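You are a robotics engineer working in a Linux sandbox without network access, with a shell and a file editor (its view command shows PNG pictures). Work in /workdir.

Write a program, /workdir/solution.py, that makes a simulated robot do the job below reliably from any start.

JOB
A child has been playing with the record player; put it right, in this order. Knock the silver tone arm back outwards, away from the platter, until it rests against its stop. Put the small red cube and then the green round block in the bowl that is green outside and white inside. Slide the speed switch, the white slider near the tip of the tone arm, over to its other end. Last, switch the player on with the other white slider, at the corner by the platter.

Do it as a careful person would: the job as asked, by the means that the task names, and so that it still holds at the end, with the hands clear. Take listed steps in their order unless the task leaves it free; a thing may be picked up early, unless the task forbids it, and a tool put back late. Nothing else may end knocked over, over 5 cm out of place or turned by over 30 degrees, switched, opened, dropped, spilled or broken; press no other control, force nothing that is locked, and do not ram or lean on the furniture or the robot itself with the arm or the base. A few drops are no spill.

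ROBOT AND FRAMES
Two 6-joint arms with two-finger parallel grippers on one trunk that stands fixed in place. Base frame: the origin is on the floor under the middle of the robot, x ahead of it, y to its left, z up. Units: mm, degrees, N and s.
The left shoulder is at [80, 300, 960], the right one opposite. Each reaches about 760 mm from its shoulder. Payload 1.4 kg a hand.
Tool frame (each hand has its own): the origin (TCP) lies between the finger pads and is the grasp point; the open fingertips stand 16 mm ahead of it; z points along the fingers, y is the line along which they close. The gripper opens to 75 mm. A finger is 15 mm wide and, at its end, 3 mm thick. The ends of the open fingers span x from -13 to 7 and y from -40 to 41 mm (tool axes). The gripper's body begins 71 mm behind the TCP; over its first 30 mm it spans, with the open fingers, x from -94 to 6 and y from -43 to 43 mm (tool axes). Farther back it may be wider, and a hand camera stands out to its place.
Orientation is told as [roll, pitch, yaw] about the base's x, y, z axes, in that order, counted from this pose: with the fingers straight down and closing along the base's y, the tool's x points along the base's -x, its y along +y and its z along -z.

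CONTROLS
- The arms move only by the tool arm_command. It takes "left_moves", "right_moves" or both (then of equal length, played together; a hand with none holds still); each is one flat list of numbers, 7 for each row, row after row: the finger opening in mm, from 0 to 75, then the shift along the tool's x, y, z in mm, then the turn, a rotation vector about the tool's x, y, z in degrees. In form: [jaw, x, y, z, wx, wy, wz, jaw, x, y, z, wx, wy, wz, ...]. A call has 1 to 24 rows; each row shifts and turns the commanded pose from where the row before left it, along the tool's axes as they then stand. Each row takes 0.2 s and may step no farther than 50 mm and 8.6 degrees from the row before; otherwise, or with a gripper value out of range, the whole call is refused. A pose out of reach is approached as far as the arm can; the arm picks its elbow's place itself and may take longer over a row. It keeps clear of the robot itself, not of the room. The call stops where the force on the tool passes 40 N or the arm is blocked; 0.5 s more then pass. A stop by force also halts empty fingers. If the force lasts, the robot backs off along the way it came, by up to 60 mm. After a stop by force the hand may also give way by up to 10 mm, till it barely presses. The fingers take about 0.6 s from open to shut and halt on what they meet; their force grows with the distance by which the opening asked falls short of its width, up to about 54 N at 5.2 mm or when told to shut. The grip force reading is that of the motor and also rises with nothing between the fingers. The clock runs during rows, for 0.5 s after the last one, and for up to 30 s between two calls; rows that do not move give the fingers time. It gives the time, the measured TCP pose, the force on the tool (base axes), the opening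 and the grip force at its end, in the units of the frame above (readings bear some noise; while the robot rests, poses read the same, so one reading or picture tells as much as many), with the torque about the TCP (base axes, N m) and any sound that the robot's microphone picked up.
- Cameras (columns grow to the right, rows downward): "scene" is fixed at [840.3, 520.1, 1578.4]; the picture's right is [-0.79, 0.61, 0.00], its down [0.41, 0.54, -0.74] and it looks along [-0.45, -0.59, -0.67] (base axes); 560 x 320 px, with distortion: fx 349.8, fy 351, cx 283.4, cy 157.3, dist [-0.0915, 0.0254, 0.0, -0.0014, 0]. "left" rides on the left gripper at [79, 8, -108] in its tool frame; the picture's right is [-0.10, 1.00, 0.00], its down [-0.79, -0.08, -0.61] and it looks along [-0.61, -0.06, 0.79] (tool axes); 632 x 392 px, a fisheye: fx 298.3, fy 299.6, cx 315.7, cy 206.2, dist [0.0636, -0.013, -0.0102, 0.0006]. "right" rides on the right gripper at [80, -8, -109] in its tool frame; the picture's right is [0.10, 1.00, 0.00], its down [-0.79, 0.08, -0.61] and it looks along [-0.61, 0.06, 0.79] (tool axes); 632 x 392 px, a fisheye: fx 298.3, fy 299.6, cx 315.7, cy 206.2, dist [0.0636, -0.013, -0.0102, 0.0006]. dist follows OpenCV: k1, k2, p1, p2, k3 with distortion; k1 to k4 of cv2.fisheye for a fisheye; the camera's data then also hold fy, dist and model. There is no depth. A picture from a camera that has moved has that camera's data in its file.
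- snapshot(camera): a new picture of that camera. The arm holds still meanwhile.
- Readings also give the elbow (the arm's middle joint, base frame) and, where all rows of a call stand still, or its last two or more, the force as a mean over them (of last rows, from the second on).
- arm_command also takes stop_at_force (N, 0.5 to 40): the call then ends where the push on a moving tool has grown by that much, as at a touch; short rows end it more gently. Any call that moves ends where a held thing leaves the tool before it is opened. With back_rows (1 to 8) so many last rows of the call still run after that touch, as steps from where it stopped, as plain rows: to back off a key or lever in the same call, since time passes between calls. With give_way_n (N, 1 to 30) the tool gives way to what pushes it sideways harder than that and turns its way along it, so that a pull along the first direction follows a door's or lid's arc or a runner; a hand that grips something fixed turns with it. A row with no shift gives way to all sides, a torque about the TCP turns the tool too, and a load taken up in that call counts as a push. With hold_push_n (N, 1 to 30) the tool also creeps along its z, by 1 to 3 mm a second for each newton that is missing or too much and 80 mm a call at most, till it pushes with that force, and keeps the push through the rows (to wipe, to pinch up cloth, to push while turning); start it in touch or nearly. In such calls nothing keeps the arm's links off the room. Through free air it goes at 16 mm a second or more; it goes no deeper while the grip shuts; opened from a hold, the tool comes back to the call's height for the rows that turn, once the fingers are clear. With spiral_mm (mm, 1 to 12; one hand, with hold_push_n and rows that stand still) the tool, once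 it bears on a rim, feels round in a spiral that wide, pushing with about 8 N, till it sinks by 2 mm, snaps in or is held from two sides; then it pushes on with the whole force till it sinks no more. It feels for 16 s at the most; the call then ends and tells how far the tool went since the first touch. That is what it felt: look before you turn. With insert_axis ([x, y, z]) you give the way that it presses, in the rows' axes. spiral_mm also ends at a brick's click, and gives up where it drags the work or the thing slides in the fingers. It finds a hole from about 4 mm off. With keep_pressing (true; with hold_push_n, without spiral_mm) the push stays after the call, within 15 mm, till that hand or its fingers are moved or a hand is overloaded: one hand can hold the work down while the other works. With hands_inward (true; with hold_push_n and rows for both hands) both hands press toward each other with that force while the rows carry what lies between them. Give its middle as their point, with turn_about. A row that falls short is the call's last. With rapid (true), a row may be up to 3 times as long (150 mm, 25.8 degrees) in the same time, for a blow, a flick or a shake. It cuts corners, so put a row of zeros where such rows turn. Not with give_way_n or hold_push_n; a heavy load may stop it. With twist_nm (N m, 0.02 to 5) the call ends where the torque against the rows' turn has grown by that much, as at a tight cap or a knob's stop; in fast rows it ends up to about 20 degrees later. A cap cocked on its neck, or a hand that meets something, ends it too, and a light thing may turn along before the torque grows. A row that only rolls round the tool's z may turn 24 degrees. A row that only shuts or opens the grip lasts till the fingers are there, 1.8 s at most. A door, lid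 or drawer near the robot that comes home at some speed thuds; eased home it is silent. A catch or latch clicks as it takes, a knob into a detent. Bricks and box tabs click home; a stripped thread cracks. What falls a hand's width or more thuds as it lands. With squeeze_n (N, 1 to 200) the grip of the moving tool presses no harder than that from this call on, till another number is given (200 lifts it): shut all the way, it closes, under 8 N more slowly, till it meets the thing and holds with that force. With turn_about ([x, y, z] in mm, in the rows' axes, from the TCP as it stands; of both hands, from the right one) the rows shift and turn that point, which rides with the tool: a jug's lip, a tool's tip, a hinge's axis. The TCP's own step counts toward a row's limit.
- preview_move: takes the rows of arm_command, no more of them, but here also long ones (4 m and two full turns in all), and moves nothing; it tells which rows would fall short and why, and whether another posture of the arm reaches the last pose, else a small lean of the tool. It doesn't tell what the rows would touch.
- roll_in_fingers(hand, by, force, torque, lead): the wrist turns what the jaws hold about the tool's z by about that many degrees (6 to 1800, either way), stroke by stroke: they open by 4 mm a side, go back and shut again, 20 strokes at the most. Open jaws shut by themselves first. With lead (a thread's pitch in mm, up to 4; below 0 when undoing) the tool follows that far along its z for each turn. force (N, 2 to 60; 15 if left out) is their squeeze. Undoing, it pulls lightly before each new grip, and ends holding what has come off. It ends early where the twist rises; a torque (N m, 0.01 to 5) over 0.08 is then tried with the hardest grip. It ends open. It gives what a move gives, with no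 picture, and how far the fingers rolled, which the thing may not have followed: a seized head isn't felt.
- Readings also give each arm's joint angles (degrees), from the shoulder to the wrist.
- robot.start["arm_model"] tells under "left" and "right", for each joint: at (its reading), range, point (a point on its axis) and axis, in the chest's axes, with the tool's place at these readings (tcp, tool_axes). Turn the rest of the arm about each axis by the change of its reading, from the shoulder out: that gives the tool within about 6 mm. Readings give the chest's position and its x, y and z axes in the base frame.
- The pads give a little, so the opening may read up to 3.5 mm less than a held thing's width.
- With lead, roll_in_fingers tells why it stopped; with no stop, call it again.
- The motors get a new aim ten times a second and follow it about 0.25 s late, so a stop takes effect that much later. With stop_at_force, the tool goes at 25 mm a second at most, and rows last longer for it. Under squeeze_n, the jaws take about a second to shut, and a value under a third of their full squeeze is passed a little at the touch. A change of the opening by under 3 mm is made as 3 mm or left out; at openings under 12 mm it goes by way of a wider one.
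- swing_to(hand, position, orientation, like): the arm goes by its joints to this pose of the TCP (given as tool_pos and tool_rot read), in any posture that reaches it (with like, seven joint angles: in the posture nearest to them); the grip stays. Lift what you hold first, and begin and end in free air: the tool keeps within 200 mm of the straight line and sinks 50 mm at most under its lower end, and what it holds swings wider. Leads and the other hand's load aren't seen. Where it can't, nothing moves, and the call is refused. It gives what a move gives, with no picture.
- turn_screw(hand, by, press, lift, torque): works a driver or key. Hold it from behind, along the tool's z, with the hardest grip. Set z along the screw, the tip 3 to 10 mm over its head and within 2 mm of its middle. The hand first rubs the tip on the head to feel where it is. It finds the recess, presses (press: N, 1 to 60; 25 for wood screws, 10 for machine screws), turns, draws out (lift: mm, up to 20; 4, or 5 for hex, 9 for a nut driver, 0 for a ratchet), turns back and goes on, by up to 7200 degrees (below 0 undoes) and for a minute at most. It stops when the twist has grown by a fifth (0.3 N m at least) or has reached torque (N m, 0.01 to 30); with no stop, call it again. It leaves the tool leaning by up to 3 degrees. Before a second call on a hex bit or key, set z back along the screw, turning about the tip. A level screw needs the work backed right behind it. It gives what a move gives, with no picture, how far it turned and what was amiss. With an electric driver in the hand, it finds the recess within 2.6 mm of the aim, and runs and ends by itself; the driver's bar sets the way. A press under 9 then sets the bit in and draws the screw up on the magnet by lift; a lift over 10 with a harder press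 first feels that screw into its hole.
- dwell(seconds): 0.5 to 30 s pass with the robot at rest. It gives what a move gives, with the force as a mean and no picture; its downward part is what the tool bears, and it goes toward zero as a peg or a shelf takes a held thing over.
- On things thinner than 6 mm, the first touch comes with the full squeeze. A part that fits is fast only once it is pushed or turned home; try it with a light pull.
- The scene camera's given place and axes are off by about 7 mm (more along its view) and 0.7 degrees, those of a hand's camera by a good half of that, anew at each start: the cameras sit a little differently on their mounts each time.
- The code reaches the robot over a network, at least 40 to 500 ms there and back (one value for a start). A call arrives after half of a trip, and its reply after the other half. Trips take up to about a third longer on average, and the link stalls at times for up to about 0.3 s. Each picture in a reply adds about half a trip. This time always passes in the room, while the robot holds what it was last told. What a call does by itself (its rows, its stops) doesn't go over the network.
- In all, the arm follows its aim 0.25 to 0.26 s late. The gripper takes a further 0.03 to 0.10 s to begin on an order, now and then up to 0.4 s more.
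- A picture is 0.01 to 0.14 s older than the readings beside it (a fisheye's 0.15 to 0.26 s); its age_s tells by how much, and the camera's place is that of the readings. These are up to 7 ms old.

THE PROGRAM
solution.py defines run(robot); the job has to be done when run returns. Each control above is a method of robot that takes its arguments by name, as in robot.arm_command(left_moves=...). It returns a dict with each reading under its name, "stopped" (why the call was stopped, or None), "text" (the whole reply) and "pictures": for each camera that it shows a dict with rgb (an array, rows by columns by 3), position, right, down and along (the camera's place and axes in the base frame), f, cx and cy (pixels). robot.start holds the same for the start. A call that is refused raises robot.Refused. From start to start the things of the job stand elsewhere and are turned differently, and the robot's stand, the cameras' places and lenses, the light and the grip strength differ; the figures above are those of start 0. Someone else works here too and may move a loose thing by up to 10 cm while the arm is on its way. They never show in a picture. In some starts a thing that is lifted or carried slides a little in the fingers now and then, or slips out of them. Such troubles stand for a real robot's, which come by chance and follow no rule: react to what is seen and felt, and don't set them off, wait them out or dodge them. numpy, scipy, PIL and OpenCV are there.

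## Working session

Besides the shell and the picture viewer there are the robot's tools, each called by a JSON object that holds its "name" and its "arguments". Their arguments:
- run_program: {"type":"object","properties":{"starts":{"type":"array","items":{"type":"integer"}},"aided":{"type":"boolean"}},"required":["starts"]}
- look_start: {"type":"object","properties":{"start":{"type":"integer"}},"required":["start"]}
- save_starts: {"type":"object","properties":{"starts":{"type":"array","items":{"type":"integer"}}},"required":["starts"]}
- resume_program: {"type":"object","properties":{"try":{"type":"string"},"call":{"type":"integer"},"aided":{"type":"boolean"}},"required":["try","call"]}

Start 0 reads:
clock: 0.0
left_tool_pos: [396.1, 300.7, 885.2]
left_tool_rot: [-0.4, 0.0, 0.1]
left_wrist_force: [0.3, -0.2, 0.0]
left_ft_torque: [0.0, -0.01, -0.01]
left_grip_width: 74.9
left_finger_force: 0.1
left_joint angles: [-0.3, 26.6, 0.0, 93.4, 60.1, 89.6, -0.3]
left_elbow: [198.0, 301.0, 1196.0]
right_tool_pos: [397.3, -297.2, 883.9]
right_tool_rot: [0.3, -0.1, 0.5]
right_wrist_force: [-0.2, 0.3, 0.4]
right_ft_torque: [-0.02, 0.01, 0.01]
right_grip_width: 74.9
right_finger_force: 0.1
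right_joint angles: [0.4, 26.8, 0.0, 93.4, 59.7, 89.7, -0.2]
right_elbow: [198.9, -299.2, 1196.0]
chest position: [-0.2, -0.0, 960.0]
chest axes: [[1.0, 0.0, 0.0], [0.0, 1.0, 0.0], [0.0, 0.0, 1.0]]
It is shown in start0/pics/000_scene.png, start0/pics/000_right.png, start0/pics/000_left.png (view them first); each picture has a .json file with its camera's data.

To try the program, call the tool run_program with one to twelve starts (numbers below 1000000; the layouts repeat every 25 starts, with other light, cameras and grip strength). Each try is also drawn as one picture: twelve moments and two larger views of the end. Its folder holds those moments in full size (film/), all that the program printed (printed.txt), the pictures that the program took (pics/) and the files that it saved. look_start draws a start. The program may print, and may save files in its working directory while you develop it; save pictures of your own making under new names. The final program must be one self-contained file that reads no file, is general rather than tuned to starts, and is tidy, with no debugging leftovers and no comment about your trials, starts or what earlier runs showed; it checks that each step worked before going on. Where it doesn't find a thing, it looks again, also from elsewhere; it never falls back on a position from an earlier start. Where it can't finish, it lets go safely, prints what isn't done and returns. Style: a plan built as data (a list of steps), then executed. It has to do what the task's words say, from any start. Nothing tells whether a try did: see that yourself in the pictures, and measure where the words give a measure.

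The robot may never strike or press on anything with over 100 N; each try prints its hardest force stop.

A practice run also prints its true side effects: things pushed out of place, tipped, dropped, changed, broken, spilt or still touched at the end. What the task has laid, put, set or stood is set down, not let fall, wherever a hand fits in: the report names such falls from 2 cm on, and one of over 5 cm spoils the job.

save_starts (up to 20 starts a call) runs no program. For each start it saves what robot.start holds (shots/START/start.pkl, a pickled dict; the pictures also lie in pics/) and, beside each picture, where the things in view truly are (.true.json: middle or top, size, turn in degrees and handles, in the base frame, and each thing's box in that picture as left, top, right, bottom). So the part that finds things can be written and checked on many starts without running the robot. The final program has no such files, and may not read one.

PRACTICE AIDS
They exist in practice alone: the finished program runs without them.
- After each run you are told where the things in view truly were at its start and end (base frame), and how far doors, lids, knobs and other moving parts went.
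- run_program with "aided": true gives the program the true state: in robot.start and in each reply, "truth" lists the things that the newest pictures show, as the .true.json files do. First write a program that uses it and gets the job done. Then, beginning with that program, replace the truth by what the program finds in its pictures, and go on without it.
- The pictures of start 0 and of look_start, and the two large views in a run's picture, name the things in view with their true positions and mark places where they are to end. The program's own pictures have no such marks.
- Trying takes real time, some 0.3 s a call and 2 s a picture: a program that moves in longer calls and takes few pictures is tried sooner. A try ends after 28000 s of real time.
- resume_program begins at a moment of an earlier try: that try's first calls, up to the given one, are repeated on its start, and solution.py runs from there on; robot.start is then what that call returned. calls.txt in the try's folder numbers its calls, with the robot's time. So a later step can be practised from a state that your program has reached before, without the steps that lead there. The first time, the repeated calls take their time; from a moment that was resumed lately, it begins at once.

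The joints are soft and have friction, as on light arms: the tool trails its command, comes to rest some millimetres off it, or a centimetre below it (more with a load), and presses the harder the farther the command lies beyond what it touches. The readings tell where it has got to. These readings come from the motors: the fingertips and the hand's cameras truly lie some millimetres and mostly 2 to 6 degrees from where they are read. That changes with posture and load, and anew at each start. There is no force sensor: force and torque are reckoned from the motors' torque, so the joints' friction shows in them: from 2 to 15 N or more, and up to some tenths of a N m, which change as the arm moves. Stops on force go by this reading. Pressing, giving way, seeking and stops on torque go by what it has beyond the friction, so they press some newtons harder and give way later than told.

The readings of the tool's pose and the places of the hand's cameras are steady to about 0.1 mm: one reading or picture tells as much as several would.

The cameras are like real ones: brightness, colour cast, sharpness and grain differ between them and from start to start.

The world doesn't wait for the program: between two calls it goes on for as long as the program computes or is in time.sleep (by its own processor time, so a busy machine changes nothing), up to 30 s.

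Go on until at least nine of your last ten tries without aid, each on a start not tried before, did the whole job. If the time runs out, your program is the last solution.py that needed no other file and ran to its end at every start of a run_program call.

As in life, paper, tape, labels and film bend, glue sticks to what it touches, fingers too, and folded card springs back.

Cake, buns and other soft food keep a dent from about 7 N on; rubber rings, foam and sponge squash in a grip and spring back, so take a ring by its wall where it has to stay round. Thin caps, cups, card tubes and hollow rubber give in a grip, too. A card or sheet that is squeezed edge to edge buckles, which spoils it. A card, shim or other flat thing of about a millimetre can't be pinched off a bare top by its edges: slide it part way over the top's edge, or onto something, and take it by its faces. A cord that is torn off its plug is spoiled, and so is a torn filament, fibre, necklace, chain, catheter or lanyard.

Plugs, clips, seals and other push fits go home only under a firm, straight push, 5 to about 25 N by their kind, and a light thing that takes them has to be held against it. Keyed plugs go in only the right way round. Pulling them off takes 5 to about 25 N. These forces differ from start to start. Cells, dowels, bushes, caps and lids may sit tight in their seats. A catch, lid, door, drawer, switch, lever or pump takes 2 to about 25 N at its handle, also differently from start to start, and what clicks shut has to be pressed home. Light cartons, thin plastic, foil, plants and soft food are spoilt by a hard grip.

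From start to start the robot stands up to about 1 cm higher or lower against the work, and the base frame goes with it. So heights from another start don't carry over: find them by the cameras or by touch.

```bash
cd /workdir; ls -laR . | head -50; cat start0/pics/*.json; nproc; free -g; python3 -c "import cv2, numpy, scipy; print(cv2.__version__, numpy.__version__, scipy.__version__)"; pip list 2>/dev/null
```

```text
.:
total 16
drwxr-xr-x  4 agent agent 4096 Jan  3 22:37 .
drwxr-xr-x 22 root  root  4096 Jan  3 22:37 ..
drwxr-xr-x  2 agent agent 4096 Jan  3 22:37 pics
drwxr-xr-x  3 agent agent 4096 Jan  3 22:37 start0

./pics:
total 8
drwxr-xr-x 2 agent agent 4096 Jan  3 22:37 .
drwxr-xr-x 4 agent agent 4096 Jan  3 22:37 ..

./start0:
total 12
drwxr-xr-x 3 agent agent 4096 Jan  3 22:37 .
drwxr-xr-x 4 agent agent 4096 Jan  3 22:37 ..
drwxr-xr-x 2 agent agent 4096 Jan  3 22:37 pics

./start0/pics:
total 1004
drwxr-xr-x 2 agent agent   4096 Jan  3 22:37 .
drwxr-xr-x 3 agent agent   4096 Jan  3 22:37 ..
-rw-r--r-- 1 agent agent    272 Jan  1  1970 000_left.json
-rw-r--r-- 1 agent agent 316084 Jan  1  1970 000_left.png
-rw-r--r-- 1 agent agent    271 Jan  1  1970 000_right.json
-rw-r--r-- 1 agent agent 349076 Jan  1  1970 000_right.png
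-rw-r--r-- 1 agent agent    270 Jan  1  1970 000_scene.json
-rw-r--r-- 1 agent agent 333377 Jan  1  1970 000_scene.png
{"position": [316.8, 310.0, 992.2], "right": [0.0966, 0.9953, -0.0076], "down": [0.7873, -0.0717, 0.6124], "along": [0.609, -0.0651, -0.7906], "f": 298.3, "cx": 315.7, "cy": 206.2, "fy": 299.6, "dist": [0.0636, -0.013, -0.0102, 0.0006], "model": "fisheye", "age_s": 0.186}{"position": [316.4, -307.1, 992.4], "right": [-0.1068, 0.9943, 0.0049], "down": [0.7846, 0.0813, 0.6146], "along": [0.6107, 0.0695, -0.7888], "f": 298.3, "cx": 315.7, "cy": 206.2, "fy": 299.6, "dist": [0.0636, -0.013, -0.0102, 0.0006], "model": "fisheye", "age_s": 0.24}{"position": [840.3, 520.1, 1578.4], "right": [-0.7941, 0.6078, 0.0], "down": [0.41, 0.5357, -0.7382], "along": [-0.4486, -0.5862, -0.6746], "f": 349.8, "cx": 283.4, "cy": 157.3, "fy": 351.0, "dist": [-0.0915, 0.0254, 0.0, -0.0014, 0], "model": "radial", "age_s": 0.033}2
               total        used        free      shared  buff/cache   available
Mem:               3           0           3           0           0           3
Swap:              0           0           0
4.12.0 2.3.5 1.16.1
```

View /workdir/start0/pics/000_scene.png

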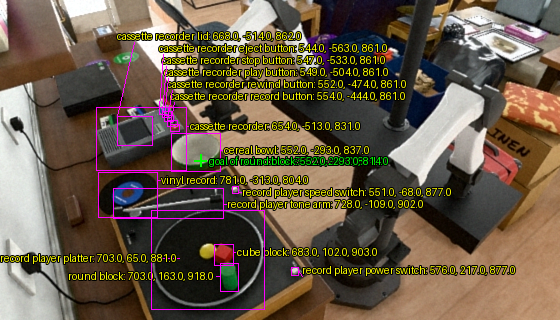

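View /workdir/start0/pics/000_right.png

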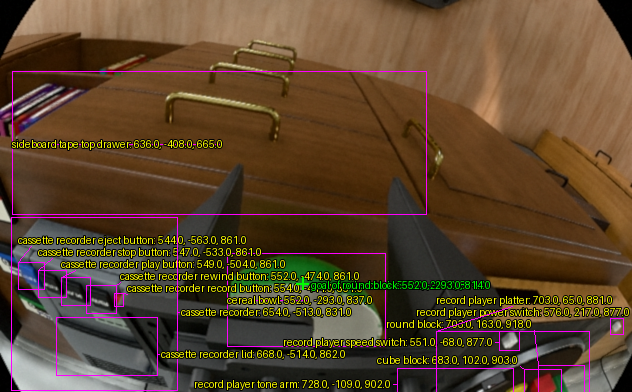

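View /workdir/start0/pics/000_left.png

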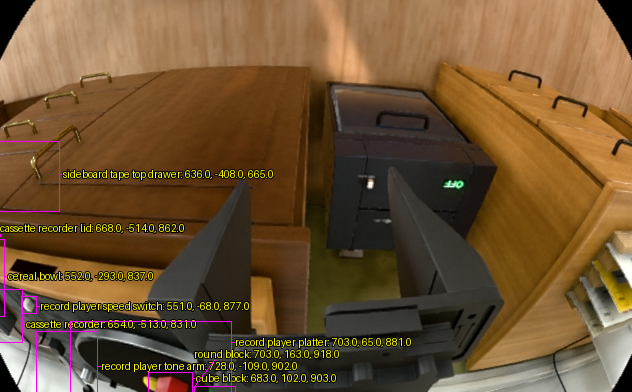

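{"name": "save_starts", "arguments": {"starts": [0,1,2,3,4,5,6,7,8,9,10,11,12,13,14,15,16,17,18,19]}}

```text
shots/0: start.pkl, pics/000_scene.true.json, pics/000_right.true.json, pics/000_left.true.json
shots/1: start.pkl, pics/000_scene.true.json, pics/000_right.true.json, pics/000_left.true.json
shots/2: start.pkl, pics/000_scene.true.json, pics/000_right.true.json, pics/000_left.true.json
shots/3: start.pkl, pics/000_scene.true.json, pics/000_right.true.json, pics/000_left.true.json
shots/4: start.pkl, pics/000_scene.true.json, pics/000_right.true.json, pics/000_left.true.json
shots/5: start.pkl, pics/000_scene.true.json, pics/000_right.true.json, pics/000_left.true.json
shots/6: start.pkl, pics/000_scene.true.json, pics/000_right.true.json, pics/000_left.true.json
shots/7: start.pkl, pics/000_scene.true.json, pics/000_right.true.json, pics/000_left.true.json
shots/8: start.pkl, pics/000_scene.true.json, pics/000_right.true.json, pics/000_left.true.json
shots/9: start.pkl, pics/000_scene.true.json, pics/000_right.true.json, pics/000_left.true.json
shots/10: start.pkl, pics/000_scene.true.json, pics/000_right.true.json, pics/000_left.true.json
shots/11: start.pkl, pics/000_scene.true.json, pics/000_right.true.json, pics/000_left.true.json
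shots/12: start.pkl, pics/000_scene.true.json, pics/000_right.true.json, pics/000_left.true.json
shots/13: start.pkl, pics/000_scene.true.json, pics/000_right.true.json, pics/000_left.true.json
shots/14: start.pkl, pics/000_scene.true.json, pics/000_right.true.json, pics/000_left.true.json
shots/15: start.pkl, pics/000_scene.true.json, pics/000_right.true.json, pics/000_left.true.json
shots/16: start.pkl, pics/000_scene.true.json, pics/000_right.true.json, pics/000_left.true.json
shots/17: start.pkl, pics/000_scene.true.json, pics/000_right.true.json, pics/000_left.true.json
shots/18: start.pkl, pics/000_scene.true.json, pics/000_right.true.json, pics/000_left.true.json
shots/19: start.pkl, pics/000_scene.true.json, pics/000_right.true.json, pics/000_left.true.json
```

```bash
cd /workdir; ls shots/0 shots/0/pics; cat shots/0/pics/000_scene.true.json; echo; python3 -c "
import pickle
d=pickle.load(open('shots/0/start.pkl','rb'))
for k,v in d.items():
    if k=='pictures':
        for c,p in v.items(): print(c,{a:(b if a!='rgb' else b.shape) for a,b in p.items()})
    else: print(k,repr(v))
"
```

```text
shots/0:
pics
start.pkl

shots/0/pics:
000_left.json
000_left.png
000_left.true.json
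000_right.json
000_right.png
000_right.true.json
000_scene.json
000_scene.png
000_scene.true.json
{"time_s": 0.0, "things": [{"name": "record player tone arm", "centre": [728.0, -109.0, 902.0], "handles": [[615.0, -51.0, 902.0]], "moves": "turns", "axis": [0.0, 0.0, -1.0], "pivot": [796.0, -143.0, 893.0], "now": 22.0, "shut_open": [0.0, 47.0], "box": [113, 188, 223, 218]}, {"name": "cube block", "centre": [683.0, 102.0, 903.0], "size": [30.0, 30.0, 30.0], "yaw": 116.0, "tilt": 0, "foot_top_z": [888.0, 918.0], "box": [214, 244, 233, 265]}, {"name": "cereal bowl", "centre": [552.0, -293.0, 837.0], "size": [150.0, 148.0, 68.0], "yaw": -48.0, "tilt": 0, "foot_top_z": [803.0, 871.0], "box": [171, 133, 220, 171]}, {"name": "round block", "centre": [703.0, 163.0, 918.0], "size": [30.0, 30.0, 60.0], "yaw": 171.0, "tilt": 0, "foot_top_z": [888.0, 948.0], "box": [220, 263, 238, 291]}, {"name": "record player speed switch", "centre": [551.0, -68.0, 877.0], "handles": [[551.0, -68.0, 878.0]], "moves": "slides", "axis": [-0.09, -1.0, 0.0], "now": 16.0, "shut_open": [0.0, 16.0], "box": [232, 186, 238, 193]}, {"name": "record player power switch", "centre": [576.0, 217.0, 877.0], "handles": [[576.0, 217.0, 878.0]], "moves": "slides", "axis": [-0.09, -1.0, 0.0], "now": 0.0, "shut_open": [0.0, 16.0], "box": [291, 267, 298, 275]}, {"name": "cassette recorder record button", "centre": [554.0, -444.0, 861.0], "handles": [[554.0, -444.0, 864.0]], "moves": "slides", "axis": [0.0, 0.0, -1.0], "now": -0.0, "shut_open": [0.0, 3.0], "box": [170, 124, 179, 131]}, {"name": "cassette recorder rewind button", "centre": [552.0, -474.0, 861.0], "handles": [[552.0, -474.0, 864.0]], "moves": "slides", "axis": [0.0, 0.0, -1.0], "now": -0.0, "shut_open": [0.0, 3.0], "box": [167, 120, 177, 126]}, {"name": "cassette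 recorder play button", "centre": [549.0, -504.0, 861.0], "handles": [[549.0, -504.0, 864.0]], "moves": "slides", "axis": [0.0, 0.0, -1.0], "now": -0.0, "shut_open": [0.0, 3.0], "box": [164, 115, 173, 121]}, {"name": "cassette recorder stop button", "centre": [547.0, -533.0, 861.0], "handles": [[547.0, -533.0, 864.0]], "moves": "slides", "axis": [0.0, 0.0, -1.0], "now": -0.0, "shut_open": [0.0, 3.0], "box": [162, 111, 171, 117]}, {"name": "cassette recorder eject button", "centre": [544.0, -563.0, 861.0], "handles": [[544.0, -563.0, 864.0]], "moves": "slides", "axis": [0.0, 0.0, -1.0], "now": -0.0, "shut_open": [0.0, 3.0], "box": [159, 107, 168, 114]}, {"name": "cassette recorder", "centre": [654.0, -513.0, 831.0], "size": [160.0, 260.0, 55.0], "yaw": -95.0, "tilt": 0, "foot_top_z": [803.0, 858.0], "box": [96, 107, 186, 170]}, {"name": "sideboard tape top drawer", "centre": [636.0, -408.0, 665.0], "handles": [[422.0, -390.0, 693.0]], "moves": "slides", "axis": [-1.0, 0.09, 0.0], "now": 0.0, "shut_open": [0.0, 350.0]}, {"name": "cassette recorder lid", "centre": [668.0, -514.0, 862.0], "handles": [[630.0, -510.0, 866.0]], "moves": "turns", "axis": [0.09, 1.0, 0.0], "pivot": [715.0, -518.0, 861.0], "now": 0.4, "shut_open": [0.0, 95.0], "box": [117, 116, 152, 145]}, {"name": "record player platter", "centre": [703.0, 65.0, 881.0], "moves": "turns", "axis": [0.0, 0.0, -1.0], "pivot": [703.0, 65.0, 873.0], "now": -0.0, "shut_open": [0.0, 360.0], "box": [151, 210, 264, 309]}, {"name": "vinyl record", "centre": [781.0, -313.0, 804.0], "size": [175.0, 166.0, 2.0], "yaw": -65.0, "tilt": 0, "foot_top_z": [803.0, 805.0], "box": [98, 172, 157, 217]}]}
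stopped None
text 'clock: 0.0\nleft_tool_pos: [396.1, 300.7, 885.2]\nleft_tool_rot: [-0.4, 0.0, 0.1]\nleft_wrist_force: [0.3, -0.2, 0.0]\nleft_ft_torque: [0.0, -0.01, -0.01]\nleft_grip_width: 74.9\nleft_finger_force: 0.1\nleft_joint angles: [-0.3, 26.6, 0.0, 93.4, 60.1, 89.6, -0.3]\nleft_elbow: [198.0, 301.0, 1196.0]\nright_tool_pos: [397.3, -297.2, 883.9]\nright_tool_rot: [0.3, -0.1, 0.5]\nright_wrist_force: [-0.2, 0.3, 0.4]\nright_ft_torque: [-0.02, 0.01, 0.01]\nright_grip_width: 74.9\nright_finger_force: 0.1\nright_joint angles: [0.4, 26.8, 0.0, 93.4, 59.7, 89.7, -0.2]\nright_elbow: [198.9, -299.2, 1196.0]\nchest position: [-0.2, -0.0, 960.0]\nchest axes: [[1.0, 0.0, 0.0], [0.0, 1.0, 0.0], [0.0, 0.0, 1.0]]'
clock 0.0
left_tool_pos [396.1, 300.7, 885.2]
left_tool_rot [-0.4, 0.0, 0.1]
left_wrist_force [0.3, -0.2, 0.0]
left_ft_torque [0.0, -0.01, -0.01]
left_grip_width 74.9
left_finger_force 0.1
left_joint angles [-0.3, 26.6, 0.0, 93.4, 60.1, 89.6, -0.3]
left_elbow [198.0, 301.0, 1196.0]
right_tool_pos [397.3, -297.2, 883.9]
right_tool_rot [0.3, -0.1, 0.5]
right_wrist_force [-0.2, 0.3, 0.4]
right_ft_torque [-0.02, 0.01, 0.01]
right_grip_width 74.9
right_finger_force 0.1
right_joint angles [0.4, 26.8, 0.0, 93.4, 59.7, 89.7, -0.2]
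right_elbow [198.9, -299.2, 1196.0]
chest position [-0.2, -0.0, 960.0]
chest axes [[1.0, 0.0, 0.0], [0.0, 1.0, 0.0], [0.0, 0.0, 1.0]]
scene {'position': array([ 840.3,  520.1, 1578.4]), 'right': array([-0.7941,  0.6078,  0.    ]), 'down': array([ 0.41  ,  0.5357, -0.7382]), 'along': array([-0.4486, -0.5862, -0.6746]), 'f': 349.8, 'cx': 283.4, 'cy': 157.3, 'fy': 351.0, 'dist': array([-0.0915,  0.0254,  0.    , -0.0014,  0.    ]), 'model': 'radial', 'age_s': 0.033, 'rgb': (320, 560, 3)}
right {'position': array([ 316.4, -307.1,  992.4]), 'right': array([-0.1068,  0.9943,  0.0049]), 'down': array([0.7846, 0.0813, 0.6146]), 'along': array([ 0.6107,  0.0695, -0.7888]), 'f': 298.3, 'cx': 315.7, 'cy': 206.2, 'fy': 299.6, 'dist': array([ 0.0636, -0.013 , -0.0102,  0.0006]), 'model': 'fisheye', 'age_s': 0.24, 'rgb': (392, 632, 3)}
left {'position': array([316.8, 310. , 992.2]), 'right': array([ 0.0966,  0.9953, -0.0076]), 'down': array([ 0.7873, -0.0717,  0.6124]), 'along': array([ 0.609 , -0.0651, -0.7906]), 'f': 298.3, 'cx': 315.7, 'cy': 206.2, 'fy': 299.6, 'dist': array([ 0.0636, -0.013 , -0.0102,  0.0006]), 'model': 'fisheye', 'age_s': 0.186, 'rgb': (392, 632, 3)}
arm_model {'left': {'at': [-0.31, 26.6, 0.0, 93.4, 60.06, 89.6, -0.25], 'range': [[-148.0, 173.0], [-88.0, 118.0], [0.0, 0.0], [2.0, 175.0], [-88.0, 88.0], [2.0, 178.0], [-118.0, 118.0]], 'point': [[60.0, 300.0, -40.9], [80.0, 300.1, 0.0], [80.0, 300.1, 0.0], [198.2, 300.7, 236.1], [440.4, 302.0, 165.6], [479.8, 302.3, 91.5], [440.3, 301.8, 56.3]], 'axis': [[0.0, 0.0, -1.0], [-0.0054, 1.0, 0.0], [0.0, 0.0, 0.0], [-0.0054, 1.0, 0.0], [-0.0054, 1.0, 0.0], [1.0, 0.0054, -0.0009], [0.0008, 0.0069, 1.0]], 'slides': [False, False, False, False, False, False, False], 'tcp': [396.2, 300.8, -74.7], 'tool_axes': [[-1.0, -0.0009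, 0.0008], [-0.0009, 1.0, -0.0069], [-0.0008, -0.0069, -1.0]]}, 'right': {'at': [0.36, 26.79, 0.0, 93.38, 59.73, 89.67, -0.17], 'range': [[-148.0, 173.0], [-88.0, 118.0], [0.0, 0.0], [2.0, 175.0], [-88.0, 88.0], [2.0, 178.0], [-118.0, 118.0]], 'point': [[60.0, -300.0, -40.9], [80.0, -299.8, 0.0], [80.0, -299.8, 0.0], [199.0, -299.1, 235.7], [441.0, -297.6, 164.4], [480.6, -297.4, 90.5], [441.1, -297.4, 55.1]], 'axis': [[0.0, 0.0, 1.0], [-0.0063, 1.0, 0.0], [0.0, 0.0, 0.0], [-0.0063, 1.0, 0.0], [-0.0063, 1.0, 0.0], [-1.0, -0.0063, -0.0017], [0.0017, 0.0057, -1.0]], 'slides': [False, False, False, False, False, False, False], 'tcp': [397.4, -297.1, -76.0], 'tool_axes': [[-1.0, -0.0093, -0.0017], [-0.0093, 0.9999, 0.0057], [0.0017, 0.0057, -1.0]]}}
```

```bash
cd /workdir; mkdir -p tmp; python3 -c "
import cv2,numpy as np
for g in range(4):
    ims=[]
    for s in range(g*6,g*6+6):
        im=cv2.imread(f'shots/{s}/pics/000_scene.png')
        if im is None: im=np.zeros((320,560,3),np.uint8)
        im=cv2.resize(im,(840,480),interpolation=cv2.INTER_CUBIC)
        cv2.putText(im,str(s),(5,25),0,0.9,(0,255,255),2)
        ims.append(im)
    cv2.imwrite(f'tmp/m{g}.png',np.vstack([np.hstack(ims[i:i+2]) for i in (0,2,4)]))
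"
```

```text
[ WARN:0@0.477] global loadsave.cpp:275 findDecoder imread_('shots/20/pics/000_scene.png'): can't open/read file: check file path/integrity
[ WARN:0@0.478] global loadsave.cpp:275 findDecoder imread_('shots/21/pics/000_scene.png'): can't open/read file: check file path/integrity
[ WARN:0@0.479] global loadsave.cpp:275 findDecoder imread_('shots/22/pics/000_scene.png'): can't open/read file: check file path/integrity
[ WARN:0@0.479] global loadsave.cpp:275 findDecoder imread_('shots/23/pics/000_scene.png'): can't open/read file: check file path/integrity
```

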